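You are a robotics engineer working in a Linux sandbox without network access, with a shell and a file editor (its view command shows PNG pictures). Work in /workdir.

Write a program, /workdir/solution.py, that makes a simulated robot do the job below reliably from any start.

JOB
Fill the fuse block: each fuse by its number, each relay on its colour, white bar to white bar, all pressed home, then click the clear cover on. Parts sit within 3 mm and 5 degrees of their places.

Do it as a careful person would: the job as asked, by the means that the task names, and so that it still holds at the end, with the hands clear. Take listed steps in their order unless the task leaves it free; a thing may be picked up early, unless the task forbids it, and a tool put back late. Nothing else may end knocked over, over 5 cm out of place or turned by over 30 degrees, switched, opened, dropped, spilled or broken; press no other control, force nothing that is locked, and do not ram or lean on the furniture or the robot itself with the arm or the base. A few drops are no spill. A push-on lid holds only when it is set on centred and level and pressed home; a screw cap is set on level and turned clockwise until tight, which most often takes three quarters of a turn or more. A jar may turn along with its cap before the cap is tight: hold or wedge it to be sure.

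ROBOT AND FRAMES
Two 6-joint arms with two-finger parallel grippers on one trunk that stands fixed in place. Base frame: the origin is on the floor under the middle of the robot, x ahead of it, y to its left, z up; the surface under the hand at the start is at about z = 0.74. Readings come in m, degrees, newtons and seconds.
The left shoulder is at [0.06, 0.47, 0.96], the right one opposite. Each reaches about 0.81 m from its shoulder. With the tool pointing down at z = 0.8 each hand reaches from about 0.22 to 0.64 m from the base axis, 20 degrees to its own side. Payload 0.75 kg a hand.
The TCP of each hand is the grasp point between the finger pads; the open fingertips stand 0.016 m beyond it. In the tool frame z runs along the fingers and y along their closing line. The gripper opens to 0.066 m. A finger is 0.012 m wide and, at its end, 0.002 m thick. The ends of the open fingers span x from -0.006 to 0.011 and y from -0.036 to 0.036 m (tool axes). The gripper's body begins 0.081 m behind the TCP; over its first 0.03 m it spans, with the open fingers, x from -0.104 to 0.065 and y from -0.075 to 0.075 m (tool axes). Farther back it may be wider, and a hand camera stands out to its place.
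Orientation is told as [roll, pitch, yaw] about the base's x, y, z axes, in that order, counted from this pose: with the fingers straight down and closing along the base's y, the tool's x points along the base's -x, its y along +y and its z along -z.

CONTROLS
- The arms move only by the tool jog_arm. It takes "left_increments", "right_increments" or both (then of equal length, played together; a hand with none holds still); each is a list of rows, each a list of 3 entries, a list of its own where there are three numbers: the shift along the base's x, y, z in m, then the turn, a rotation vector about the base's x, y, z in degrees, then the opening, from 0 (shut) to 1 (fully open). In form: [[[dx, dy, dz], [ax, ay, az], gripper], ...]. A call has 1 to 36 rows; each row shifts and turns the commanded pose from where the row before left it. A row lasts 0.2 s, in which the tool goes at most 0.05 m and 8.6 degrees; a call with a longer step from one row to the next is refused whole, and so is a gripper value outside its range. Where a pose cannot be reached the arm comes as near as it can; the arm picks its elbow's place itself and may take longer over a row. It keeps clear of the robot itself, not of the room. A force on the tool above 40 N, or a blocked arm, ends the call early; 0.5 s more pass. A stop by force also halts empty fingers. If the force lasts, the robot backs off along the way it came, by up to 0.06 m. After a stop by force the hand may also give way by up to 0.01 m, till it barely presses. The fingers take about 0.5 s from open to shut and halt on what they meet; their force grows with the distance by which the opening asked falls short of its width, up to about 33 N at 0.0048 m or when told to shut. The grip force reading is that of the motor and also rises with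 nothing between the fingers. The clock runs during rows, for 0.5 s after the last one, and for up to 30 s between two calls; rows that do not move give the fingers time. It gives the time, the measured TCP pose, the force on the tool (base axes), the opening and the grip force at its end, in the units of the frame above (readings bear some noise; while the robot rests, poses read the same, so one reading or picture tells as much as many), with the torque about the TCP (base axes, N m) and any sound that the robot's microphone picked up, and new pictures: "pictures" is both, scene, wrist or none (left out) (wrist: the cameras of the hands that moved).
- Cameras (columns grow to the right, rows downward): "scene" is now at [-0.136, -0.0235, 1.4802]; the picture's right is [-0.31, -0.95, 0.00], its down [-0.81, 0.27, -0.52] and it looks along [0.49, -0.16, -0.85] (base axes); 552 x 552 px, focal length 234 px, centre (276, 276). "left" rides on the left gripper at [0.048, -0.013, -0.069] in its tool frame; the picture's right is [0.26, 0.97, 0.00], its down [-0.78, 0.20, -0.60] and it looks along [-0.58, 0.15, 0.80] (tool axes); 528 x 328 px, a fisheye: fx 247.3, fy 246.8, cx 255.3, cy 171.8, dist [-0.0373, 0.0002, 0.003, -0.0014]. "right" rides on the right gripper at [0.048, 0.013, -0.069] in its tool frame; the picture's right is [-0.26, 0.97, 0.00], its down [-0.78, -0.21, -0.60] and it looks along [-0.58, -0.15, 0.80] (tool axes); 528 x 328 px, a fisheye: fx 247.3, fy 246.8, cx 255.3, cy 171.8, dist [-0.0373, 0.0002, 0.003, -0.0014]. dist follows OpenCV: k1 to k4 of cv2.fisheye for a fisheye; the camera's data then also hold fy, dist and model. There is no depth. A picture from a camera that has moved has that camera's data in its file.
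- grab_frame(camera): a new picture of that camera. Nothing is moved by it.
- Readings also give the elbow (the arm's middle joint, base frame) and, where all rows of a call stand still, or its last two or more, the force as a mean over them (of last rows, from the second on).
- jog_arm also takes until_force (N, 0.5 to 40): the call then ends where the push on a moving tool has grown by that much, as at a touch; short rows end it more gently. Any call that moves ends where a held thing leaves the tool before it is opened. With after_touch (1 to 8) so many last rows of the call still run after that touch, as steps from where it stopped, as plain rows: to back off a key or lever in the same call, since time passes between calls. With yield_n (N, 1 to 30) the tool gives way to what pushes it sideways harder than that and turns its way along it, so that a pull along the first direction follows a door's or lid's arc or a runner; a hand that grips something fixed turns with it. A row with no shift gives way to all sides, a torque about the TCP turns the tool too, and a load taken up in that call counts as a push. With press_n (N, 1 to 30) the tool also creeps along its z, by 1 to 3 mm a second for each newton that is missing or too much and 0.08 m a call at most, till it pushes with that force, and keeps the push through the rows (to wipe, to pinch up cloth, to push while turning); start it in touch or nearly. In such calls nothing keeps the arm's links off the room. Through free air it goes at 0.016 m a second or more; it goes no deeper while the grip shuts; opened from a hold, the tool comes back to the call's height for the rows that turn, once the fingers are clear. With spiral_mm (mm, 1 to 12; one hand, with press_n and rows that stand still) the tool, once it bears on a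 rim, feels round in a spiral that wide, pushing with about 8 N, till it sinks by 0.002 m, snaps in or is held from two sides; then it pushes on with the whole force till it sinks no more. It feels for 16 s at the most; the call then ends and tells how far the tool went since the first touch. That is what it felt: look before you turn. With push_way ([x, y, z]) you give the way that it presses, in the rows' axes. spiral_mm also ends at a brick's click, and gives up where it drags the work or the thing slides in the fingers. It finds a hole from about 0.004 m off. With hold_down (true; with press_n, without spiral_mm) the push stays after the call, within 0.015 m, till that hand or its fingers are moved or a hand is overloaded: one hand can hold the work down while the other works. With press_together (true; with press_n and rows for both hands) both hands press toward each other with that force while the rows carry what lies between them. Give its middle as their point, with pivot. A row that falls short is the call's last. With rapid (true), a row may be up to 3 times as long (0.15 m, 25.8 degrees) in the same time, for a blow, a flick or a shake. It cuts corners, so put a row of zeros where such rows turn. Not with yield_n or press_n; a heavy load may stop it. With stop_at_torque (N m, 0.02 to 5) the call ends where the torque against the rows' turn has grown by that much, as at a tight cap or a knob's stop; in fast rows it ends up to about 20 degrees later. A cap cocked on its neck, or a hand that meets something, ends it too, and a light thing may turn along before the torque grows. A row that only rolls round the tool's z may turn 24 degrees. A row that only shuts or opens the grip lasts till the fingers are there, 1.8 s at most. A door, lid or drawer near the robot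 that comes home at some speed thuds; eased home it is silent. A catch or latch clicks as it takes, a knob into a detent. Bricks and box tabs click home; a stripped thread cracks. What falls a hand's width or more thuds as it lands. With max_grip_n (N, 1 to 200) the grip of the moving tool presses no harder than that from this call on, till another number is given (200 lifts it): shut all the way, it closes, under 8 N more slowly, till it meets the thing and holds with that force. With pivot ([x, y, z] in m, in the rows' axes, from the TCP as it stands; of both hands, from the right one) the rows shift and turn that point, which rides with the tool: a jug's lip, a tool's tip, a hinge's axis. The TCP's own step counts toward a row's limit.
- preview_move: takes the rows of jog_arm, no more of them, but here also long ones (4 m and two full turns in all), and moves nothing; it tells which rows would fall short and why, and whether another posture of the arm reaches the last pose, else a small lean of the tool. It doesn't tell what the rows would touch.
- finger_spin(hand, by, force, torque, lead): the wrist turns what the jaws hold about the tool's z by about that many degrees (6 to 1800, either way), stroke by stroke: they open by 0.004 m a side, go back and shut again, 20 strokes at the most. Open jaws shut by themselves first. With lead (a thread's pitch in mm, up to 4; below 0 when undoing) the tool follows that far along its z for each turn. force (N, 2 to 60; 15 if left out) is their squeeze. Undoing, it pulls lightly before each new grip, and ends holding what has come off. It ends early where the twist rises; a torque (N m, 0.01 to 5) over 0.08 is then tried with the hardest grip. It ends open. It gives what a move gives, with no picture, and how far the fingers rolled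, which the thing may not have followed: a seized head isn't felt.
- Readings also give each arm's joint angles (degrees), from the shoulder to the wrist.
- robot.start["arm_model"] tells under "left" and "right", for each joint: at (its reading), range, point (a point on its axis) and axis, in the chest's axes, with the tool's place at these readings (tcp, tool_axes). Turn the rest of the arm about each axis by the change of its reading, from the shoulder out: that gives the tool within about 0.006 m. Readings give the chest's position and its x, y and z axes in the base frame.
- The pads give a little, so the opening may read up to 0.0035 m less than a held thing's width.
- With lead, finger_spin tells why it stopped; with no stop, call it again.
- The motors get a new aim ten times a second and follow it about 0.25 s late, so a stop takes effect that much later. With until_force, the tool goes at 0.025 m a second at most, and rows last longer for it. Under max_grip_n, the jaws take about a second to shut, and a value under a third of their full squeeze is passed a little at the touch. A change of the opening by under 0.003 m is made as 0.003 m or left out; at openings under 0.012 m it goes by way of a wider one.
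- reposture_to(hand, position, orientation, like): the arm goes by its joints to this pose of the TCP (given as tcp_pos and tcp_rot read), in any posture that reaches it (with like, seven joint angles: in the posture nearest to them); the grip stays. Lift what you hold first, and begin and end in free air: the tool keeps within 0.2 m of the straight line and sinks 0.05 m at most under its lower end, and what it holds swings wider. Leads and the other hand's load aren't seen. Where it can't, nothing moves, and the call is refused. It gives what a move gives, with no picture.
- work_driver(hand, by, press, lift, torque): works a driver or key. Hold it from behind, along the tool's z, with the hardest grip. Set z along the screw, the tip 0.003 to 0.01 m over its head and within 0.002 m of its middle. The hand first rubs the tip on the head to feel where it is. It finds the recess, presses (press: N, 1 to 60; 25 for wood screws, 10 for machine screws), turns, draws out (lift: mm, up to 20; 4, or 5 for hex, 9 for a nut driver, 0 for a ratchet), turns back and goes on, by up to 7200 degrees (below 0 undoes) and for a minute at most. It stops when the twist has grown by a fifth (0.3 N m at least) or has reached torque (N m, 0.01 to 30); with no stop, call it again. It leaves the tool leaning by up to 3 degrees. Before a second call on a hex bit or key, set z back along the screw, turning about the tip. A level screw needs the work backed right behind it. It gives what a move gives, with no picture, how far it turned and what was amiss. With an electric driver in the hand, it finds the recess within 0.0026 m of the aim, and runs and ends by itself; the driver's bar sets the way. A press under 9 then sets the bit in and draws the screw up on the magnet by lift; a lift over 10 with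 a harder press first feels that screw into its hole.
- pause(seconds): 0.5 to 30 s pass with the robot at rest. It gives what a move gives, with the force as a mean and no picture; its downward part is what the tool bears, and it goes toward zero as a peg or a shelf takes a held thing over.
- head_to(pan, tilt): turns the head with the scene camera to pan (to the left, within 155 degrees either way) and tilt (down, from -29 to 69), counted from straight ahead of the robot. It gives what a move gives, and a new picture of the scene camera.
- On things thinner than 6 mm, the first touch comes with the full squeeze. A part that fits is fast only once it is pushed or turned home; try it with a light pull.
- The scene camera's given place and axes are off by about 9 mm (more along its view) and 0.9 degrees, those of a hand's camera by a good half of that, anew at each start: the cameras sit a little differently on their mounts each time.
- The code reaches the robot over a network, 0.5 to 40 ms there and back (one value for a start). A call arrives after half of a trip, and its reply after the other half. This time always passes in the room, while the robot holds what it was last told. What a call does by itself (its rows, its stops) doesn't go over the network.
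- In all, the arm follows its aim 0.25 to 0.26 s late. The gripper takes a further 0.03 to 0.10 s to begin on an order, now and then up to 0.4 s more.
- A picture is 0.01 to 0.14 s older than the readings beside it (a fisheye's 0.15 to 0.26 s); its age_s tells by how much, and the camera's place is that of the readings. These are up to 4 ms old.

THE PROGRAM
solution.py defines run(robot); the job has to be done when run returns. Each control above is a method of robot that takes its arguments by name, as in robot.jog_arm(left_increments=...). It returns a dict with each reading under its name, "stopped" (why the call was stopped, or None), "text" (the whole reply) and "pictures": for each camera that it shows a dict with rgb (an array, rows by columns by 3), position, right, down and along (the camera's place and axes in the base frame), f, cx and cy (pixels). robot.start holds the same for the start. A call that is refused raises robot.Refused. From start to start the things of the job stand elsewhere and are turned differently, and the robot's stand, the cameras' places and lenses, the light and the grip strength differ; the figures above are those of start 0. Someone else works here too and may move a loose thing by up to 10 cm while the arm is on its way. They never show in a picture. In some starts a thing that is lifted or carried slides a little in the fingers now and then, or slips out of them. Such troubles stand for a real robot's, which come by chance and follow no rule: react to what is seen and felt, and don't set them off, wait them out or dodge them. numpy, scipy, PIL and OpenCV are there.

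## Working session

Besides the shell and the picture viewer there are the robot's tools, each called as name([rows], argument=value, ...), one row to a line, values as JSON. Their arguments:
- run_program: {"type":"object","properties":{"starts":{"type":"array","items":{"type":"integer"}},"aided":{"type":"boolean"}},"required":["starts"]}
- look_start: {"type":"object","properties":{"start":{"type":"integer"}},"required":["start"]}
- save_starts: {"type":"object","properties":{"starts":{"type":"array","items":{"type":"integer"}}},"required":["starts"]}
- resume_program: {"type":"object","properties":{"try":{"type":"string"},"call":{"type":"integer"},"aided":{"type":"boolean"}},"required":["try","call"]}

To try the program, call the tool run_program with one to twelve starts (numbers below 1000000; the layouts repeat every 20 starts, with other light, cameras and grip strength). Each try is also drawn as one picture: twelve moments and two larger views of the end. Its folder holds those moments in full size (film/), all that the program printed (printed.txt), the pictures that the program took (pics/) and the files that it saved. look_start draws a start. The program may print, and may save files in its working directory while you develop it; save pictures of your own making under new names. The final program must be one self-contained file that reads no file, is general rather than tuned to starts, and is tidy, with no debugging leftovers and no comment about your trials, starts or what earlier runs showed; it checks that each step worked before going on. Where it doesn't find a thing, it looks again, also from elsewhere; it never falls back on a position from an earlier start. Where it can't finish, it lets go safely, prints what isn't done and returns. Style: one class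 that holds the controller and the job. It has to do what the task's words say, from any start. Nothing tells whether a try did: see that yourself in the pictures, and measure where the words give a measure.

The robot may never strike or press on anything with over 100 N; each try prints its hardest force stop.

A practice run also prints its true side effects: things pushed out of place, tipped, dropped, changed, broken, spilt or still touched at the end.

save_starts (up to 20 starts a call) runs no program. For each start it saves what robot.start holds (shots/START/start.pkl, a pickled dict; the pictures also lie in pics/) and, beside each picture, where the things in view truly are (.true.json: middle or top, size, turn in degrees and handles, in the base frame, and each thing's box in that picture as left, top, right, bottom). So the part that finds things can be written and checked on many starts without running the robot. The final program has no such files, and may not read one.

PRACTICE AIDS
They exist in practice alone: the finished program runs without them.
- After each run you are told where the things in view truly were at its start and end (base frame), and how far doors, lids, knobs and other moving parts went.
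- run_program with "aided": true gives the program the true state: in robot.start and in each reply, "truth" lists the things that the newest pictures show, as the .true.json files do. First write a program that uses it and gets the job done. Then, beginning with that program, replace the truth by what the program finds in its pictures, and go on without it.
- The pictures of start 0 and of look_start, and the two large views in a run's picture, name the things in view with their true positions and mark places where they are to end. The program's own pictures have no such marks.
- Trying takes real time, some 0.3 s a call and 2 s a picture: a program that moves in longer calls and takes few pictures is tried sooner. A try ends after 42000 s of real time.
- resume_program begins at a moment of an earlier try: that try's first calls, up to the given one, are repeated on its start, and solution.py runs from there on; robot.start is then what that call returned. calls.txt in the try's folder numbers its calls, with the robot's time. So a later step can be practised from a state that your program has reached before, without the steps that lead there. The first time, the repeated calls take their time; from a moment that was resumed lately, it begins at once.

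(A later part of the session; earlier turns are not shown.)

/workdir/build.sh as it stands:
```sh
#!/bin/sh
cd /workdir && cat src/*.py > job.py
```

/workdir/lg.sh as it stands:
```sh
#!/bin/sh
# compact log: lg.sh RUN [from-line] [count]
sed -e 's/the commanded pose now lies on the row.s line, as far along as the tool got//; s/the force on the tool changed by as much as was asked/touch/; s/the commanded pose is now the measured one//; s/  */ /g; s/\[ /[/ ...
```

View /workdir/v/m242.png

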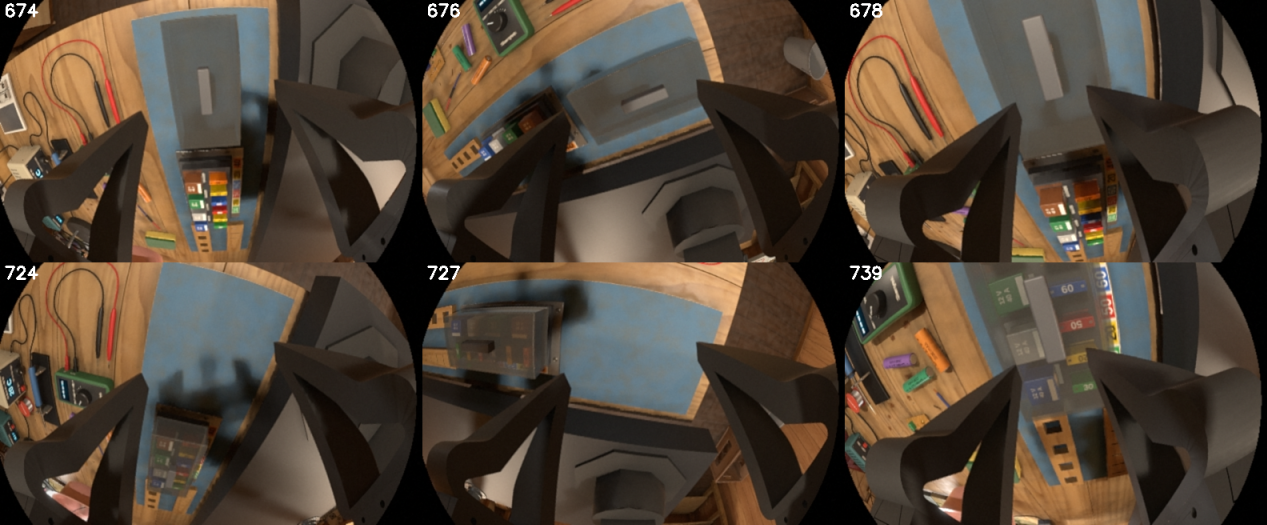

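```bash
cd /workdir && tail -n 92 runs/046_start242/calls.txt | awk '{if(p) printf "%s:%.1f%s ", $1, $2-p, ($4=="jog_arm"?"":"R"); p=$2}'; echo; for r in 040_start222 040_start226; do grep -n "close_cover" runs/$r/log.txt | tail -1; done; ./lg.sh 040_start222 350 30 150
```

```text
619:3.3 620:0.8 621:6.3 622:0.7 623:2.8 624:0.7 625:8.1 626:0.8 627:0.9 628:1.3 629:0.7 630:0.7 631:0.8 632:0.7 633:0.7 634:0.9 635:1.3 636:3.0 637:0.7 638:0.7 639:0.7 640:0.7 641:0.8 642:0.7 643:0.7 644:0.7 645:0.7 646:0.8 647:0.7 648:0.7 649:1.1 650:1.1 651:1.1 652:1.2 653:1.1 654:1.1 655:1.1 656:1.2 657:1.0 658:1.1 659:1.1 660:1.0 661:2.3 662:0.9 663:0.7 664:0.8R 665:0.7R 666:4.1 667:0.7 668:3.4 669:0.7 670:6.3 671:0.7 672:8.0 673:1.5 674:0.7 675:12.2 676:0.9 677:0.7 678:3.1 679:0.7 680:6.2 681:0.7 682:3.0 683:0.7 684:11.6 685:0.7 686:1.0 687:1.4 688:0.7 689:0.7 690:0.7 691:0.7 692:1.0 693:1.1 694:1.1 695:1.1 696:1.1 697:0.9 698:2.4 699:0.9 700:3.1 701:0.7 702:3.2 703:0.7 704:6.1 705:0.8 706:2.9 707:0.7 708:7.8 709:1.7 
350:close_cover 696 t=1145
384:close_cover 726 t=1245
close_cover 696 t=1145
 cover 704 sc 0.57 [-1.3 -0.8 -0.4] [-3.6 0.2 3.1] err [-2. 0.1 -1.4] yaw 91.1/-89.0
 cover 706 sc 0.53 [1.1 -0.6 -0.1] [0. -0. -0.] err [-1.4 1.2 -1.5] yaw 91.0/-89.0
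 feed 714 n4 [0.6 -0.4 -0.4] [0.1 -0.1 0.]
 take 715 [0.8 -0.5 0.] [0.3 0. -0.2] w 13.2 F [0.2 -1.2 6.]
 cover 719 sc 0.53 [0.1 -0.1 -0.7] [-0. -0. 0.1] err [-4.1 1.3 -1.8] yaw 91.4/-89.0
 feed 726 n7 [-0.5 0.3 1.1] [-0. -0. 0.]
 bear 728 6 [-0.5 -0.3 11.1] [-0.2 0.2 0.1] F [-3. -3. 5.] 
 bear 729 11 [-1. -0.9 5.1] [-0.3 0.3 0.] F [2. 3. 4.] 
 bear 730 14 [-1. -1.1 1.4] [-0.5 0.4 0.1] F [3. 3. 9.] 
 bear 731 18 [-0.2 0. -1.3] [-0.1 -0. 0.1] F [1. 1. 15.] 
 bear 732 23 [0.5 0.8 -2.4] [0.1 -0.1 0.1] F [1. -1. 23.] CLICK
 bear 733 20 [0.5 0.8 -2.4] [0.1 -0.1 0.2] F [5. 4. 25.] 
 bear 734 0 [0.5 0.8 -2.2] [0.1 -0.2 0.2] F [6. 6. 4.] 
 cover 745 sc 0.54 [0.3 1.4 -1.6] [0.4 0.1 -0.2] err [-3.4 0.4 -1.9] yaw -88.8/-89.0
```

```bash
cd /workdir && ./build.sh; md5sum job.py solution.py final_v10.py; diff job.py final_v10.py; awk 'length>120' job.py; wc -l job.py; ls
```

```text
d5f2993226e0a3a9642fe0f44cc8d180  job.py
a3fe2c70b6534c2b444791a4ce0e78f8  solution.py
a3fe2c70b6534c2b444791a4ce0e78f8  final_v10.py
16d15
< from scipy.optimize import linear_sum_assignment
245d243
< KIT = [(kind, colour) for kind in MARKS for colour in MARKS[kind]] + [('fuse', 'yellow')]  # two fuses are of 20 A
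580,583c578
<     """The colour that each socket asks for, by its marks and its label against the block's own grey.
< 
<     Each part of the kit is matched with one socket; overexposed pixels count for little.
<     """
---
>     """The colour that each socket asks for, by its marks and its label against the block's own grey."""
593c588
<     known, misfits = tint([MARKS[kind][colour] for kind, colour in KIT], BLOCK_GREY), []
---
>     colours = []
599,601c594,596
<         pairs = [(rgb, np.median(seen(view, plain), 0))
<                  for view in views if len(seen(view, plain)) > 2 for rgb in seen(view, marks)]
<         if len(pairs) < 12:
---
>         tints = [row for view in views if len(seen(view, plain)) > 2
>                  for row in tint(seen(view, marks), np.median(seen(view, plain), 0))]
>         if len(tints) < 12:
603,607c598,601
<         rgb, grey = map(np.array, zip(*pairs))
<         shown = np.average(tint(rgb, grey), 0, np.where(rgb.max(1) < 245, 1, .1))
<         misfit = length(known / (length(known)[:, None] + .1) - shown / (length(shown) + .1)) ** 2
<         misfits.append(np.where([kind == other for other, _ in KIT], misfit, np.inf))
<     return [KIT[k][1] for k in linear_sum_assignment(misfits)[1]]
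---
>         known = tint(list(MARKS[kind].values()), BLOCK_GREY)
>         shown, known = (t / (length(t)[..., None] + .1) for t in (np.mean(tints, 0), known))
>         colours.append(list(MARKS[kind])[length(known - shown).argmin()])
>     return colours
1895 job.py
__pycache__
alltruth.txt
an1.py
an2.py
an3.py
an4.py
arm.py
blk.py
build.sh
cl.py
core.py
crops.py
data.py
dev.py
driver.py
e1.py
ed.py
ex.py
exp_drop.py
exp_drop2.py
exp_guard.py
exp_ins1.py
final_v10.py
final_v7.py
final_v9.py
fitarm.py
fitblk.py
fitboard.py
fitfing.py
geo.py
jl.py
jl2.py
jl3.py
jl4.py
job.py
job_v4.py
kin.py
lg.sh
log.txt
mont.py
off.py
oor.py
parts.py
pics
plot.py
rackgeo.py
runs
see.py
shots
show.py
sm.py
solution.py
src
src_v1
src_v10
src_v2
src_v3
src_v4
src_v5
src_v6
src_v7
src_v8
src_v9
start0
stiff.py
sv.py
t_188.py
t_199.py
t_199b.py
t_221.py
t_all.py
t_all2.py
t_bar.py
t_bar2.py
t_bas.py
t_base.py
t_blk.py
t_bx.py
t_bx2.py
t_cal.py
t_ch.py
t_ch2.py
t_col.py
t_col2.py
t_cov.py
t_cov2.py
t_crop.py
t_cv.py
t_cv2.py
t_cv3.py
t_cv4.py
t_cv5.py
t_cv6.py
t_cv7.py
t_false.py
t_find.py
t_fit.py
t_guard.py
t_guard2.py
t_guard3.py
t_ho.py
t_ho2.py
t_ho3.py
t_lab.py
t_marg.py
t_marg2.py
t_or.py
t_or2.py
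t_pin.py
t_pl.py
t_pl2.py
t_pl3.py
t_plan.py
t_post.py
t_rc.py
t_rc2.py
t_rc3.py
t_reg.py
t_scanb.py
t_seat.py
t_seat2.py
t_seat3.py
t_sh.py
t_show.py
t_sl.py
t_top.py
t_wb.py
t_wb2.py
t_wb3.py
tr.py
trial.py
v
vc.py
```

```bash
cd /workdir && cp -r src src_v11 && cp job.py final_v11.py && cp job.py solution.py && python3 -c "import ast;ast.parse(open('solution.py').read())" && python3 -m pyflakes solution.py 2>/dev/null | head; md5sum solution.py; ls runs | tail -15
```

```text
d5f2993226e0a3a9642fe0f44cc8d180  solution.py
043_start223
044_start221
045_start221
046_start217
046_start218
046_start219
046_start220
046_start224
046_start225
046_start227
046_start233
046_start242
046_start243
046_start246
046_start261
```

run_program(starts=[262,263,264,265,266,267,268,269,270,271,272,279])

```text
start 262: the program ran to its end; ended at 1088 s after 679 calls; force stops 0; side effects: none; picture: runs/047_start262/film.png
truly, at the start (base frame, m): fuse block middle [0.288, -0.208, 0.769], turned -90.0 degrees; blue cube relay middle [0.328, 0.05, 0.772], turned -90.0 degrees; grey cube relay middle [0.329, -0.05, 0.772], turned -90.0 degrees; green cube relay middle [0.367, 0.111, 0.766], turned -138.0 degrees; brown cube relay middle [0.328, 0.0, 0.772], turned -180.0 degrees; thirty amp fuse middle [0.384, 0.193, 0.744], turned -176.0 degrees; twenty amp fuse middle [0.234, 0.011, 0.771], turned -90.0 degrees; fifty amp fuse middle [0.234, -0.02, 0.771], turned -90.0 degrees; sixty amp fuse middle [0.233, 0.104, 0.771], turned -90.0 degrees; twenty amp fuse middle [0.254, -0.059, 0.771], turned 41.0 degrees; forty amp fuse middle [0.234, 0.042, 0.771], turned -90.0 degrees; clear fuse cover middle [0.286, -0.445, 0.784], turned -90.0 degrees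; sponge middle [0.465, 0.04, 0.756]; spliced wire with shrink sleeve middle [0.472, -0.075, 0.743], turned -76.0 degrees; blue work board middle [0.284, -0.208, 0.753], turned -90.0 degrees; multimeter knob middle [0.491, -0.3, 0.776], turned to 0.0 degrees (shut 0.0, open 120.0)
truly, at the end (base frame, m): fuse block middle [0.286, -0.209, 0.769], turned -89.0 degrees; blue cube relay middle [0.316, -0.141, 0.794], turned -89.0 degrees; grey cube relay middle [0.316, -0.186, 0.794], turned -89.0 degrees; green cube relay middle [0.317, -0.231, 0.794], turned -89.0 degrees; brown cube relay middle [0.317, -0.276, 0.793], turned -90.0 degrees; thirty amp fuse middle [0.273, -0.134, 0.791], turned 91.0 degrees; twenty amp fuse middle [0.274, -0.164, 0.791], turned -89.0 degrees; fifty amp fuse middle [0.274, -0.194, 0.791], turned -89.0 degrees; sixty amp fuse middle [0.274, -0.224, 0.791], turned 91.0 degrees; twenty amp fuse middle [0.275, -0.254, 0.791], turned -89.0 degrees; forty amp fuse middle [0.275, -0.284, 0.791], turned -89.0 degrees; clear fuse cover middle [0.294, -0.209, 0.804], turned -89.0 degrees; red test probe middle [0.45, -0.41, 0.745], turned -90.0 degrees; black test probe middle [0.474, -0.41, 0.745], turned -90.0 degrees; multimeter knob middle [0.491, -0.3, 0.776], turned to 0.0 degrees (shut 0.0, open 120.0); usb hub middle [0.465, 0.44, 0.749], turned -90.0 degrees
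truly, parts that move: multimeter knob turns from 0 (shut) to 120 (open) degrees: 0 at the start, 0 to 0 on the way, 0 at the end
The block is filled and covered.

start 263: the program ran to its end; ended at 1085 s after 699 calls; force stops 0; side effects: none; picture: runs/047_start263/film.png
truly, at the start (base frame, m): fuse block middle [0.388, -0.202, 0.769], turned -89.0 degrees; blue cube relay middle [0.424, 0.057, 0.772], turned -89.0 degrees; grey cube relay middle [0.426, -0.043, 0.772], turned -89.0 degrees; green cube relay middle [0.423, 0.213, 0.754], turned 95.0 degrees; brown cube relay middle [0.425, 0.007, 0.772], turned -179.0 degrees; thirty amp fuse middle [0.352, 0.118, 0.77], turned -3.0 degrees; twenty amp fuse middle [0.331, 0.016, 0.771], turned -89.0 degrees; fifty amp fuse middle [0.332, -0.015, 0.771], turned -89.0 degrees; sixty amp fuse middle [0.477, 0.208, 0.744], turned -61.0 degrees; twenty amp fuse middle [0.332, -0.046, 0.771], turned -89.0 degrees; forty amp fuse middle [0.33, 0.047, 0.771], turned -89.0 degrees; clear fuse cover middle [0.389, -0.439, 0.784], turned -89.0 degrees; blue work board middle [0.384, -0.202, 0.753], turned -89.0 degrees; lithium cell middle [0.552, -0.2, 0.749], turned -78.0 degrees; multimeter knob middle [0.591, -0.3, 0.776], turned to 0.0 degrees (shut 0.0, open 120.0); lithium cell middle [0.605, -0.168, 0.749], turned 8.0 degrees
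truly, at the end (base frame, m): fuse block middle [0.388, -0.203, 0.769], turned -89.0 degrees; blue cube relay middle [0.416, -0.134, 0.794], turned -89.0 degrees; grey cube relay middle [0.417, -0.179, 0.794], turned -88.0 degrees; green cube relay middle [0.418, -0.224, 0.794], turned -89.0 degrees; brown cube relay middle [0.419, -0.269, 0.794], turned -89.0 degrees; thirty amp fuse middle [0.374, -0.128, 0.791], turned -89.0 degrees; twenty amp fuse middle [0.374, -0.158, 0.791], turned 91.0 degrees; fifty amp fuse middle [0.375, -0.188, 0.791], turned 91.0 degrees; sixty amp fuse middle [0.376, -0.218, 0.791], turned 91.0 degrees; twenty amp fuse middle [0.376, -0.248, 0.791], turned -89.0 degrees; forty amp fuse middle [0.377, -0.278, 0.791], turned 91.0 degrees; clear fuse cover middle [0.396, -0.202, 0.804], turned -89.0 degrees; blue work board middle [0.384, -0.202, 0.753], turned -89.0 degrees; red test probe middle [0.55, -0.41, 0.745], turned -90.0 degrees; black test probe middle [0.574, -0.41, 0.745], turned -90.0 degrees; memory stick middle [0.565, 0.468, 0.775], turned -90.0 degrees
truly, parts that move: multimeter knob turns from 0 (shut) to 120 (open) degrees: 0 at the start, 0 to 0 on the way, 0 at the end
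The block is filled and covered.

start 264: the program ran to its end; ended at 1161 s after 760 calls; force stops 0; side effects: none; picture: runs/047_start264/film.png
truly, at the start (base frame, m): fuse block middle [0.349, -0.161, 0.769], turned -89.0 degrees; blue cube relay middle [0.457, 0.167, 0.761], turned 44.0 degrees; grey cube relay middle [0.473, -0.044, 0.754], turned -2.0 degrees; green cube relay middle [0.376, 0.211, 0.754], turned 132.0 degrees; brown cube relay middle [0.428, 0.012, 0.766], turned 3.0 degrees; thirty amp fuse middle [0.291, 0.119, 0.771], turned -89.0 degrees; twenty amp fuse middle [0.292, 0.057, 0.771], turned -89.0 degrees; fifty amp fuse middle [0.293, 0.026, 0.771], turned -89.0 degrees; sixty amp fuse middle [0.272, 0.225, 0.744], turned 98.0 degrees; twenty amp fuse middle [0.294, -0.005, 0.771], turned -89.0 degrees; forty amp fuse middle [0.292, 0.088, 0.771], turned -89.0 degrees; clear fuse cover middle [0.348, -0.413, 0.784], turned 84.0 degrees; blue work board middle [0.345, -0.161, 0.753], turned -89.0 degrees; lithium cell middle [0.502, -0.15, 0.749], turned -78.0 degrees; multimeter knob middle [0.541, -0.25, 0.776], turned to 0.0 degrees (shut 0.0, open 120.0); lithium cell middle [0.555, -0.118, 0.749], turned 8.0 degrees
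truly, at the end (base frame, m): fuse block middle [0.348, -0.162, 0.769], turned -89.0 degrees; blue cube relay middle [0.377, -0.093, 0.794], turned -90.0 degrees; grey cube relay middle [0.378, -0.139, 0.794], turned -89.0 degrees; green cube relay middle [0.379, -0.183, 0.794], turned -90.0 degrees; brown cube relay middle [0.379, -0.229, 0.794], turned -90.0 degrees; thirty amp fuse middle [0.335, -0.087, 0.791], turned 91.0 degrees; twenty amp fuse middle [0.335, -0.117, 0.791], turned 91.0 degrees; fifty amp fuse middle [0.336, -0.147, 0.791], turned -89.0 degrees; sixty amp fuse middle [0.336, -0.177, 0.791], turned 91.0 degrees; twenty amp fuse middle [0.337, -0.207, 0.791], turned -89.0 degrees; forty amp fuse middle [0.337, -0.237, 0.791], turned 91.0 degrees; clear fuse cover middle [0.356, -0.161, 0.804], turned 91.0 degrees; red test probe middle [0.5, -0.36, 0.745], turned -90.0 degrees; black test probe middle [0.524, -0.36, 0.745], turned -90.0 degrees; usb hub middle [0.515, 0.49, 0.749], turned -90.0 degrees; multimeter knob middle [0.541, -0.25, 0.776], turned to 0.0 degrees (shut 0.0, open 120.0)
truly, parts that move: multimeter knob turns from 0 (shut) to 120 (open) degrees: 0 at the start, 0 to 0 on the way, 0 at the end
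The block is filled and covered.

start 265: the program ran to its end; ended at 937 s after 593 calls; force stops 0; side effects: none; picture: runs/047_start265/film.png
truly, at the start (base frame, m): fuse block middle [0.349, -0.31, 0.769], turned -90.0 degrees; blue cube relay middle [0.411, 0.043, 0.763], turned 90.0 degrees; grey cube relay middle [0.461, -0.166, 0.754], turned 115.0 degrees; green cube relay middle [0.437, 0.085, 0.754], turned -53.0 degrees; brown cube relay middle [0.391, -0.102, 0.772], turned -180.0 degrees; thirty amp fuse middle [0.296, -0.029, 0.771], turned -90.0 degrees; twenty amp fuse middle [0.296, -0.091, 0.771], turned -90.0 degrees; fifty amp fuse middle [0.297, -0.122, 0.771], turned -90.0 degrees; sixty amp fuse middle [0.317, 0.078, 0.744], turned 137.0 degrees; twenty amp fuse middle [0.297, -0.153, 0.771], turned -90.0 degrees; forty amp fuse middle [0.296, -0.06, 0.771], turned -90.0 degrees; clear fuse cover middle [0.346, -0.547, 0.784], turned -90.0 degrees; sponge middle [0.515, -0.06, 0.756]; multimeter knob middle [0.541, -0.4, 0.776], turned to 0.0 degrees (shut 0.0, open 120.0); red test probe middle [0.5, -0.51, 0.745], turned -90.0 degrees; blue work board middle [0.345, -0.31, 0.753], turned -90.0 degrees
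truly, at the end (base frame, m): fuse block middle [0.349, -0.31, 0.769], turned -90.0 degrees; blue cube relay middle [0.378, -0.243, 0.794], turned -90.0 degrees; grey cube relay middle [0.378, -0.288, 0.794], turned -89.0 degrees; green cube relay middle [0.379, -0.333, 0.794], turned -89.0 degrees; brown cube relay middle [0.379, -0.378, 0.794], turned -90.0 degrees; thirty amp fuse middle [0.336, -0.235, 0.791], turned -90.0 degrees; twenty amp fuse middle [0.336, -0.265, 0.791], turned -90.0 degrees; fifty amp fuse middle [0.336, -0.295, 0.791], turned -90.0 degrees; sixty amp fuse middle [0.336, -0.325, 0.791], turned 90.0 degrees; twenty amp fuse middle [0.337, -0.355, 0.791], turned -90.0 degrees; forty amp fuse middle [0.337, -0.385, 0.791], turned -90.0 degrees; clear fuse cover middle [0.357, -0.31, 0.804], turned 90.0 degrees; blue work board middle [0.345, -0.31, 0.753], turned -90.0 degrees; memory stick middle [0.515, 0.368, 0.775], turned -90.0 degrees; multimeter knob middle [0.541, -0.4, 0.776], turned to 0.0 degrees (shut 0.0, open 120.0); lithium cell middle [0.502, -0.3, 0.749], turned -78.0 degrees
truly, parts that move: multimeter knob turns from 0 (shut) to 120 (open) degrees: 0 at the start, 0 to 0 on the way, 0 at the end
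Setback: the right hand does not see the green relay.
The block is filled and covered.

start 266: the program ran to its end; ended at 1215 s after 762 calls; force stops 0; side effects: none; picture: runs/047_start266/film.png
truly, at the start (base frame, m): fuse block middle [0.284, -0.209, 0.769], turned -91.0 degrees; blue cube relay middle [0.329, 0.049, 0.772], turned -91.0 degrees; grey cube relay middle [0.328, -0.051, 0.772], turned -91.0 degrees; green cube relay middle [0.347, 0.174, 0.758], turned 113.0 degrees; brown cube relay middle [0.328, -0.001, 0.772], turned 179.0 degrees; thirty amp fuse middle [0.226, 0.144, 0.752], turned 90.0 degrees; twenty amp fuse middle [0.234, 0.011, 0.771], turned -91.0 degrees; fifty amp fuse middle [0.234, -0.02, 0.771], turned -91.0 degrees; sixty amp fuse middle [0.247, 0.241, 0.744], turned -46.0 degrees; twenty amp fuse middle [0.234, -0.051, 0.771], turned -91.0 degrees; forty amp fuse middle [0.274, 0.074, 0.756], turned 87.0 degrees; clear fuse cover middle [0.303, -0.449, 0.784], turned 174.0 degrees; multimeter knob middle [0.491, -0.3, 0.776], turned to 0.0 degrees (shut 0.0, open 120.0); multimeter middle [0.505, -0.305, 0.754], turned -90.0 degrees; red test probe middle [0.45, -0.41, 0.745], turned -90.0 degrees; black test probe middle [0.474, -0.41, 0.745], turned -90.0 degrees
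truly, at the end (base frame, m): fuse block middle [0.284, -0.209, 0.769], turned -91.0 degrees; blue cube relay middle [0.314, -0.142, 0.794], turned -90.0 degrees; grey cube relay middle [0.314, -0.187, 0.794], turned -91.0 degrees; green cube relay middle [0.313, -0.232, 0.794], turned -91.0 degrees; brown cube relay middle [0.313, -0.277, 0.794], turned -91.0 degrees; thirty amp fuse middle [0.272, -0.134, 0.791], turned 89.0 degrees; twenty amp fuse middle [0.272, -0.164, 0.791], turned -91.0 degrees; fifty amp fuse middle [0.272, -0.194, 0.791], turned -91.0 degrees; sixty amp fuse middle [0.271, -0.224, 0.791], turned 89.0 degrees; twenty amp fuse middle [0.271, -0.254, 0.791], turned -91.0 degrees; forty amp fuse middle [0.27, -0.284, 0.791], turned 89.0 degrees; clear fuse cover middle [0.292, -0.209, 0.804], turned -91.0 degrees; red test probe middle [0.45, -0.41, 0.745], turned -90.0 degrees; black test probe middle [0.474, -0.41, 0.745], turned -90.0 degrees; multimeter knob middle [0.491, -0.3, 0.776], turned to 0.0 degrees (shut 0.0, open 120.0); usb hub middle [0.465, 0.44, 0.749], turned -90.0 degrees
truly, parts that move: multimeter knob turns from 0 (shut) to 120 (open) degrees: 0 at the start, 0 to 0 on the way, 0 at the end
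Setback: the left arm does not reach there.
The block is filled and covered.

start 267: the program ran to its end; ended at 1995 s after 1273 calls; force stops 3, the hardest at 43 N; side effects: none; picture: runs/047_start267/film.png
truly, at the start (base frame, m): fuse block middle [0.346, -0.125, 0.769], turned -91.0 degrees; blue cube relay middle [0.392, 0.133, 0.772], turned -91.0 degrees; grey cube relay middle [0.484, -0.024, 0.754], turned 8.0 degrees; green cube relay middle [0.463, 0.187, 0.759], turned 11.0 degrees; brown cube relay middle [0.391, 0.083, 0.772], turned 179.0 degrees; thirty amp fuse middle [0.298, 0.157, 0.771], turned -91.0 degrees; twenty amp fuse middle [0.297, 0.095, 0.771], turned -91.0 degrees; fifty amp fuse middle [0.297, 0.064, 0.771], turned -91.0 degrees; sixty amp fuse middle [0.337, 0.202, 0.756], turned -71.0 degrees; twenty amp fuse middle [0.296, 0.033, 0.771], turned -91.0 degrees; forty amp fuse middle [0.298, 0.126, 0.771], turned -91.0 degrees; clear fuse cover middle [0.339, -0.361, 0.784], turned -91.0 degrees; blue work board middle [0.342, -0.124, 0.753], turned -91.0 degrees; sponge middle [0.515, 0.09, 0.756]; scrap basin middle [0.645, 0.26, 0.791], turned -90.0 degrees; old heat sink middle [0.609, 0.275, 0.752], turned -105.0 degrees
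truly, at the end (base frame, m): fuse block middle [0.346, -0.126, 0.769], turned -91.0 degrees; blue cube relay middle [0.377, -0.058, 0.794], turned -91.0 degrees; grey cube relay middle [0.376, -0.103, 0.794], turned -91.0 degrees; green cube relay middle [0.375, -0.148, 0.794], turned -91.0 degrees; brown cube relay middle [0.375, -0.194, 0.794], turned -91.0 degrees; thirty amp fuse middle [0.335, -0.05, 0.791], turned -91.0 degrees; twenty amp fuse middle [0.334, -0.08, 0.791], turned -91.0 degrees; fifty amp fuse middle [0.334, -0.11, 0.791], turned -91.0 degrees; sixty amp fuse middle [0.332, -0.14, 0.792], turned 89.0 degrees; twenty amp fuse middle [0.333, -0.17, 0.791], turned -91.0 degrees; forty amp fuse middle [0.332, -0.2, 0.791], turned -91.0 degrees; clear fuse cover middle [0.354, -0.126, 0.804], turned -91.0 degrees; red test probe middle [0.5, -0.36, 0.745], turned -90.0 degrees; black test probe middle [0.524, -0.36, 0.745], turned -90.0 degrees; multimeter knob middle [0.541, -0.25, 0.776], turned to 0.0 degrees (shut 0.0, open 120.0); usb hub middle [0.515, 0.49, 0.749], turned -90.0 degrees
truly, parts that move: multimeter knob turns from 0 (shut) to 120 (open) degrees: 0 at the start, 0 to 0 on the way, 0 at the end
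Setback: the red fuse did not click home.
Setback: the fingers did not shut on the right thing.
Setback: the grey relay did not find its socket.
Setback: the grey relay did not find its socket.
Setback: there is no socket under the hand.
The pictures leave a doubt about the blue fuse; it is checked by touch.
The block is filled and covered.

start 268: the program ran to its end; ended at 901 s after 558 calls; force stops 0; side effects: none; picture: runs/047_start268/film.png
truly, at the start (base frame, m): fuse block middle [0.287, -0.245, 0.769], turned -91.0 degrees; blue cube relay middle [0.334, 0.012, 0.772], turned -91.0 degrees; grey cube relay middle [0.428, -0.084, 0.754], turned -38.0 degrees; green cube relay middle [0.349, 0.157, 0.754], turned 73.0 degrees; brown cube relay middle [0.333, -0.038, 0.772], turned 179.0 degrees; thirty amp fuse middle [0.267, 0.101, 0.756], turned 89.0 degrees; twenty amp fuse middle [0.239, -0.025, 0.771], turned -91.0 degrees; fifty amp fuse middle [0.239, -0.056, 0.771], turned -91.0 degrees; sixty amp fuse middle [0.241, 0.068, 0.771], turned -91.0 degrees; twenty amp fuse middle [0.238, -0.087, 0.771], turned -91.0 degrees; forty amp fuse middle [0.24, 0.006, 0.771], turned -91.0 degrees; clear fuse cover middle [0.278, -0.482, 0.784], turned -91.0 degrees; multimeter knob middle [0.491, -0.35, 0.776], turned to 0.0 degrees (shut 0.0, open 120.0); blue work board middle [0.283, -0.245, 0.753], turned -91.0 degrees; lithium cell middle [0.452, -0.25, 0.749], turned -78.0 degrees; sponge middle [0.465, -0.01, 0.756]
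truly, at the end (base frame, m): fuse block middle [0.286, -0.245, 0.769], turned -91.0 degrees; blue cube relay middle [0.317, -0.178, 0.794], turned -91.0 degrees; grey cube relay middle [0.316, -0.223, 0.794], turned -91.0 degrees; green cube relay middle [0.315, -0.268, 0.794], turned -91.0 degrees; brown cube relay middle [0.314, -0.313, 0.794], turned -91.0 degrees; thirty amp fuse middle [0.275, -0.17, 0.791], turned 89.0 degrees; twenty amp fuse middle [0.273, -0.29, 0.791], turned -91.0 degrees; fifty amp fuse middle [0.274, -0.23, 0.791], turned -91.0 degrees; sixty amp fuse middle [0.273, -0.26, 0.791], turned -91.0 degrees; twenty amp fuse middle [0.274, -0.2, 0.791], turned -91.0 degrees; forty amp fuse middle [0.272, -0.32, 0.791], turned -91.0 degrees; clear fuse cover middle [0.294, -0.245, 0.804], turned 89.0 degrees; multimeter knob middle [0.491, -0.35, 0.776], turned to 0.0 degrees (shut 0.0, open 120.0); memory stick middle [0.465, 0.418, 0.775], turned -90.0 degrees; red test probe middle [0.45, -0.46, 0.745], turned -90.0 degrees; blue work board middle [0.282, -0.245, 0.753], turned -91.0 degrees
truly, parts that move: multimeter knob turns from 0 (shut) to 120 (open) degrees: 0 at the start, 0 to 0 on the way, 0 at the end
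The block is filled and covered.

start 269: the program ran to its end; ended at 2084 s after 982 calls; force stops 1, the hardest at 802 N; side effects: sponge tipped; fb cover on the floor; splice was pushed out of place; sponge was pushed out of place; fb fuse is still touched; picture: runs/047_start269/film.png
truly, at the start (base frame, m): fuse block middle [0.296, -0.159, 0.769], turned -90.0 degrees; blue cube relay middle [0.378, 0.135, 0.766], turned -25.0 degrees; grey cube relay middle [0.385, -0.016, 0.766], turned -10.0 degrees; green cube relay middle [0.36, 0.203, 0.754], turned -158.0 degrees; brown cube relay middle [0.381, 0.045, 0.766], turned -112.0 degrees; thirty amp fuse middle [0.325, 0.28, 0.744], turned 8.0 degrees; twenty amp fuse middle [0.246, 0.06, 0.771], turned -90.0 degrees; fifty amp fuse middle [0.246, 0.029, 0.771], turned -90.0 degrees; sixty amp fuse middle [0.247, 0.153, 0.771], turned -90.0 degrees; twenty amp fuse middle [0.246, -0.002, 0.771], turned -90.0 degrees; forty amp fuse middle [0.246, 0.091, 0.771], turned -90.0 degrees; clear fuse cover middle [0.29, -0.396, 0.784], turned -90.0 degrees; blue work board middle [0.292, -0.159, 0.753], turned -90.0 degrees; sponge middle [0.465, 0.09, 0.756]; lithium cell middle [0.452, -0.15, 0.749], turned -78.0 degrees; multimeter knob middle [0.491, -0.25, 0.776], turned to 0.0 degrees (shut 0.0, open 120.0)
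truly, at the end (base frame, m): fuse block middle [0.281, -0.403, 0.77], turned -99.0 degrees; blue cube relay middle [0.371, -0.234, 0.788], turned -127.0 degrees; grey cube relay middle [0.442, 0.292, 0.754], turned 61.0 degrees; green cube relay middle [0.286, 0.64, 0.758], turned -77.0 degrees; brown cube relay middle [0.482, 0.325, 0.754], turned -13.0 degrees; thirty amp fuse middle [0.278, -0.327, 0.791], turned 81.0 degrees; twenty amp fuse middle [0.273, -0.357, 0.79], turned 81.0 degrees; fifty amp fuse middle [0.304, -0.144, 0.781], turned -87.0 degrees; sixty amp fuse middle [-0.109, -0.391, 0.837], turned -55.0 degrees; twenty amp fuse middle [0.241, -0.241, 0.744], turned 103.0 degrees; forty amp fuse middle [0.175, -0.006, 0.744], turned -163.0 degrees; clear fuse cover middle [0.168, -1.427, 0.032], turned -129.0 degrees; blue work board middle [0.365, -0.313, 0.768], turned -87.0 degrees; multimeter knob middle [0.498, -0.258, 0.776], turned to 0.0 degrees (shut 0.0, open 120.0); black test lead plug middle [0.533, -0.309, 0.748], turned 74.0 degrees; black test lead middle [0.544, -0.425, 0.743]
truly, parts that move: multimeter knob turns from 0 (shut) to 120 (open) degrees: 0 at the start, 0 to 0 on the way, 0 at the end
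Setback: the fingers did not shut on the right thing.
Setback: the red fuse is not where it was.
Setback: the blue fuse is not where it was.
Setback: the blue fuse is not where it was.
Setback: the yellow fuse is not where it was.
Setback: the yellow fuse is not where it was.
Setback: the orange fuse is not where it was.
Setback: the orange fuse cannot be grasped as it lies.
Setback: the fuse block is not where it was.
Setback: the work board is not found.
Setback: the work board is not found.
Setback: the work board is not found.
Setback: the right arm did not get through: stopped in row 7 (right hand): the held thing left the tool; the commanded pose is now the measured one.
Setback: the work board is not found.
Setback: the blue relay has slipped from the right hand.
Setback: the work board is not found.
Setback: the work board is not found.
Setback: the work board is not found.
Setback: the work board is not found.
Setback: the work board is not found.
Setback: the work board is not found.
Setback: the work board is not found.
Setback: the work board is not found.
Setback: the work board is not found.
Setback: the work board is not found.
Setback: the work board is not found.
Setback: the work board is not found.
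Setback: the work board is not found.
Setback: the work board is not found.
Setback: the work board is not found.
Not in place: red fuse, blue fuse, yellow fuse, orange fuse, blue relay, grey relay, green relay, brown relay, cover

start 270: the program ran to its end; ended at 1087 s after 709 calls; force stops 0; side effects: none; picture: runs/047_start270/film.png
truly, at the start (base frame, m): fuse block middle [0.352, -0.14, 0.769], turned -90.0 degrees; blue cube relay middle [0.442, 0.168, 0.766], turned 25.0 degrees; grey cube relay middle [0.394, 0.018, 0.772], turned -90.0 degrees; green cube relay middle [0.386, 0.248, 0.754], turned 22.0 degrees; brown cube relay middle [0.435, 0.05, 0.766], turned 15.0 degrees; thirty amp fuse middle [0.3, 0.141, 0.771], turned -90.0 degrees; twenty amp fuse middle [0.3, 0.079, 0.771], turned -90.0 degrees; fifty amp fuse middle [0.3, 0.048, 0.771], turned -90.0 degrees; sixty amp fuse middle [0.268, 0.269, 0.744], turned -79.0 degrees; twenty amp fuse middle [0.3, 0.017, 0.771], turned -90.0 degrees; forty amp fuse middle [0.3, 0.11, 0.771], turned -90.0 degrees; clear fuse cover middle [0.348, -0.377, 0.784], turned -90.0 degrees; blue work board middle [0.348, -0.14, 0.753], turned -90.0 degrees; sponge middle [0.515, 0.09, 0.756]; lithium cell middle [0.502, -0.15, 0.749], turned -78.0 degrees; multimeter knob middle [0.541, -0.25, 0.776], turned to 0.0 degrees (shut 0.0, open 120.0)
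truly, at the end (base frame, m): fuse block middle [0.352, -0.141, 0.769], turned -90.0 degrees; blue cube relay middle [0.382, -0.073, 0.794], turned -90.0 degrees; grey cube relay middle [0.382, -0.118, 0.794], turned -90.0 degrees; green cube relay middle [0.382, -0.163, 0.794], turned -90.0 degrees; brown cube relay middle [0.382, -0.208, 0.794], turned -90.0 degrees; thirty amp fuse middle [0.34, -0.065, 0.791], turned -90.0 degrees; twenty amp fuse middle [0.34, -0.095, 0.791], turned -90.0 degrees; fifty amp fuse middle [0.34, -0.125, 0.791], turned 90.0 degrees; sixty amp fuse middle [0.34, -0.155, 0.791], turned 90.0 degrees; twenty amp fuse middle [0.34, -0.185, 0.791], turned -90.0 degrees; forty amp fuse middle [0.34, -0.215, 0.791], turned -90.0 degrees; clear fuse cover middle [0.36, -0.141, 0.804], turned -90.0 degrees; red test probe middle [0.5, -0.36, 0.745], turned -90.0 degrees; black test probe middle [0.524, -0.36, 0.745], turned -90.0 degrees; multimeter knob middle [0.541, -0.25, 0.776], turned to 0.0 degrees (shut 0.0, open 120.0); usb hub middle [0.515, 0.49, 0.749], turned -90.0 degrees
truly, parts that move: multimeter knob turns from 0 (shut) to 120 (open) degrees: 0 at the start, 0 to 0 on the way, 0 at the end
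The block is filled and covered.

start 271: the program ran to its end; ended at 1482 s after 935 calls; force stops 0; side effects: none; picture: runs/047_start271/film.png
truly, at the start (base frame, m): fuse block middle [0.34, -0.121, 0.769], turned -89.0 degrees; blue cube relay middle [0.377, 0.138, 0.772], turned -89.0 degrees; grey cube relay middle [0.478, -0.02, 0.754], turned -118.0 degrees; green cube relay middle [0.426, 0.253, 0.758], turned 80.0 degrees; brown cube relay middle [0.378, 0.088, 0.772], turned -179.0 degrees; thirty amp fuse middle [0.283, 0.159, 0.771], turned -89.0 degrees; twenty amp fuse middle [0.284, 0.097, 0.771], turned -89.0 degrees; fifty amp fuse middle [0.284, 0.066, 0.771], turned -89.0 degrees; sixty amp fuse middle [0.307, 0.226, 0.756], turned 57.0 degrees; twenty amp fuse middle [0.285, 0.035, 0.771], turned -89.0 degrees; forty amp fuse middle [0.283, 0.128, 0.771], turned -89.0 degrees; clear fuse cover middle [0.34, -0.358, 0.784], turned -89.0 degrees; blue work board middle [0.336, -0.121, 0.753], turned -89.0 degrees; lithium cell middle [0.502, -0.15, 0.749], turned -78.0 degrees; spliced wire with shrink sleeve middle [0.522, -0.025, 0.743], turned -76.0 degrees; lithium cell middle [0.555, -0.118, 0.749], turned 8.0 degrees
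truly, at the end (base frame, m): fuse block middle [0.34, -0.122, 0.769], turned -89.0 degrees; blue cube relay middle [0.368, -0.053, 0.794], turned -88.0 degrees; grey cube relay middle [0.369, -0.098, 0.794], turned -88.0 degrees; green cube relay middle [0.37, -0.143, 0.794], turned -88.0 degrees; brown cube relay middle [0.371, -0.188, 0.794], turned -89.0 degrees; thirty amp fuse middle [0.326, -0.047, 0.791], turned 91.0 degrees; twenty amp fuse middle [0.327, -0.077, 0.791], turned 91.0 degrees; fifty amp fuse middle [0.327, -0.107, 0.791], turned -89.0 degrees; sixty amp fuse middle [0.328, -0.137, 0.791], turned 91.0 degrees; twenty amp fuse middle [0.328, -0.167, 0.791], turned 91.0 degrees; forty amp fuse middle [0.329, -0.197, 0.791], turned 91.0 degrees; clear fuse cover middle [0.348, -0.121, 0.804], turned -89.0 degrees; red test probe middle [0.5, -0.36, 0.745], turned -90.0 degrees; black test probe middle [0.524, -0.36, 0.745], turned -90.0 degrees; multimeter knob middle [0.541, -0.25, 0.776], turned to 0.0 degrees (shut 0.0, open 120.0); usb hub middle [0.515, 0.49, 0.749], turned -90.0 degrees
truly, parts that move: multimeter knob turns from 0 (shut) to 120 (open) degrees: 0 at the start, 0 to 0 on the way, 0 at the end
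Setback: the left arm did not get through: stopped in row 30 (left hand): the held thing left the tool; the commanded pose is now the measured one.
Setback: the blue relay has slipped from the left hand.
Setback: the blue relay is not where it was.
The block is filled and covered.

start 272: the program ran to its end; ended at 1230 s after 794 calls; force stops 0; side effects: none; picture: runs/047_start272/film.png
truly, at the start (base frame, m): fuse block middle [0.408, -0.259, 0.769], turned 97.0 degrees; blue cube relay middle [0.428, 0.038, 0.772], turned -89.0 degrees; grey cube relay middle [0.538, -0.134, 0.754], turned -121.0 degrees; green cube relay middle [0.476, 0.119, 0.766], turned 56.0 degrees; brown cube relay middle [0.474, -0.013, 0.766], turned -28.0 degrees; thirty amp fuse middle [0.334, 0.059, 0.771], turned -89.0 degrees; twenty amp fuse middle [0.335, -0.003, 0.771], turned -89.0 degrees; fifty amp fuse middle [0.335, -0.034, 0.771], turned -89.0 degrees; sixty amp fuse middle [0.351, 0.133, 0.751], turned 88.0 degrees; twenty amp fuse middle [0.336, -0.065, 0.771], turned -89.0 degrees; forty amp fuse middle [0.334, 0.028, 0.771], turned -89.0 degrees; clear fuse cover middle [0.392, -0.502, 0.784], turned 92.0 degrees; multimeter knob middle [0.591, -0.35, 0.776], turned to 0.0 degrees (shut 0.0, open 120.0); red test probe middle [0.55, -0.46, 0.745], turned -90.0 degrees; multimeter middle [0.605, -0.355, 0.754], turned -90.0 degrees; black test probe middle [0.574, -0.46, 0.745], turned -90.0 degrees
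truly, at the end (base frame, m): fuse block middle [0.407, -0.259, 0.769], turned 97.0 degrees; blue cube relay middle [0.386, -0.33, 0.794], turned 97.0 degrees; grey cube relay middle [0.38, -0.285, 0.794], turned 97.0 degrees; green cube relay middle [0.375, -0.241, 0.794], turned 97.0 degrees; brown cube relay middle [0.369, -0.196, 0.794], turned 98.0 degrees; thirty amp fuse middle [0.429, -0.332, 0.791], turned -83.0 degrees; twenty amp fuse middle [0.425, -0.302, 0.791], turned -83.0 degrees; fifty amp fuse middle [0.421, -0.272, 0.791], turned -83.0 degrees; sixty amp fuse middle [0.417, -0.243, 0.791], turned 97.0 degrees; twenty amp fuse middle [0.413, -0.213, 0.791], turned -83.0 degrees; forty amp fuse middle [0.409, -0.183, 0.791], turned 97.0 degrees; clear fuse cover middle [0.399, -0.26, 0.804], turned -83.0 degrees; blue work board middle [0.386, -0.221, 0.753], turned -89.0 degrees; red test probe middle [0.55, -0.46, 0.745], turned -90.0 degrees; multimeter knob middle [0.591, -0.35, 0.776], turned to 0.0 degrees (shut 0.0, open 120.0); memory stick middle [0.565, 0.418, 0.775], turned -90.0 degrees
truly, parts that move: multimeter knob turns from 0 (shut) to 120 (open) degrees: 0 at the start, 0 to 0 on the way, 0 at the end
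Setback: the fingers did not shut on the right thing.
The block is filled and covered.

start 279: the program ran to its end; ended at 1035 s after 660 calls; force stops 0; side effects: none; picture: runs/047_start279/film.png
truly, at the start (base frame, m): fuse block middle [0.352, -0.19, 0.769], turned -90.0 degrees; blue cube relay middle [0.394, 0.068, 0.772], turned -90.0 degrees; grey cube relay middle [0.484, -0.06, 0.754], turned 51.0 degrees; green cube relay middle [0.448, 0.183, 0.754], turned -94.0 degrees; brown cube relay middle [0.394, 0.018, 0.772], turned 180.0 degrees; thirty amp fuse middle [0.325, 0.169, 0.751], turned 53.0 degrees; twenty amp fuse middle [0.3, 0.029, 0.771], turned -90.0 degrees; fifty amp fuse middle [0.3, -0.002, 0.771], turned -90.0 degrees; sixty amp fuse middle [0.3, 0.188, 0.744], turned -28.0 degrees; twenty amp fuse middle [0.3, -0.033, 0.771], turned -90.0 degrees; forty amp fuse middle [0.3, 0.06, 0.771], turned -90.0 degrees; clear fuse cover middle [0.376, -0.424, 0.784], turned -109.0 degrees; sponge middle [0.515, 0.04, 0.756]; blue work board middle [0.348, -0.19, 0.753], turned -90.0 degrees; scrap basin middle [0.645, 0.21, 0.791], turned -90.0 degrees; old heat sink middle [0.609, 0.225, 0.752], turned -105.0 degrees
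truly, at the end (base frame, m): fuse block middle [0.351, -0.191, 0.769], turned -90.0 degrees; blue cube relay middle [0.381, -0.124, 0.794], turned -90.0 degrees; grey cube relay middle [0.381, -0.168, 0.794], turned -90.0 degrees; green cube relay middle [0.381, -0.213, 0.794], turned -90.0 degrees; brown cube relay middle [0.381, -0.258, 0.794], turned -90.0 degrees; thirty amp fuse middle [0.339, -0.116, 0.791], turned 90.0 degrees; twenty amp fuse middle [0.339, -0.146, 0.791], turned 90.0 degrees; fifty amp fuse middle [0.339, -0.176, 0.791], turned -90.0 degrees; sixty amp fuse middle [0.339, -0.206, 0.791], turned 90.0 degrees; twenty amp fuse middle [0.339, -0.236, 0.791], turned -90.0 degrees; forty amp fuse middle [0.339, -0.266, 0.791], turned -90.0 degrees; clear fuse cover middle [0.359, -0.191, 0.804], turned -90.0 degrees; red test probe middle [0.5, -0.41, 0.745], turned -90.0 degrees; black test probe middle [0.524, -0.41, 0.745], turned -90.0 degrees; memory stick middle [0.515, 0.468, 0.775], turned -90.0 degrees; multimeter knob middle [0.541, -0.3, 0.776], turned to 0.0 degrees (shut 0.0, open 120.0)
truly, parts that move: multimeter knob turns from 0 (shut) to 120 (open) degrees: 0 at the start, 0 to 0 on the way, 0 at the end
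The block is filled and covered.
```

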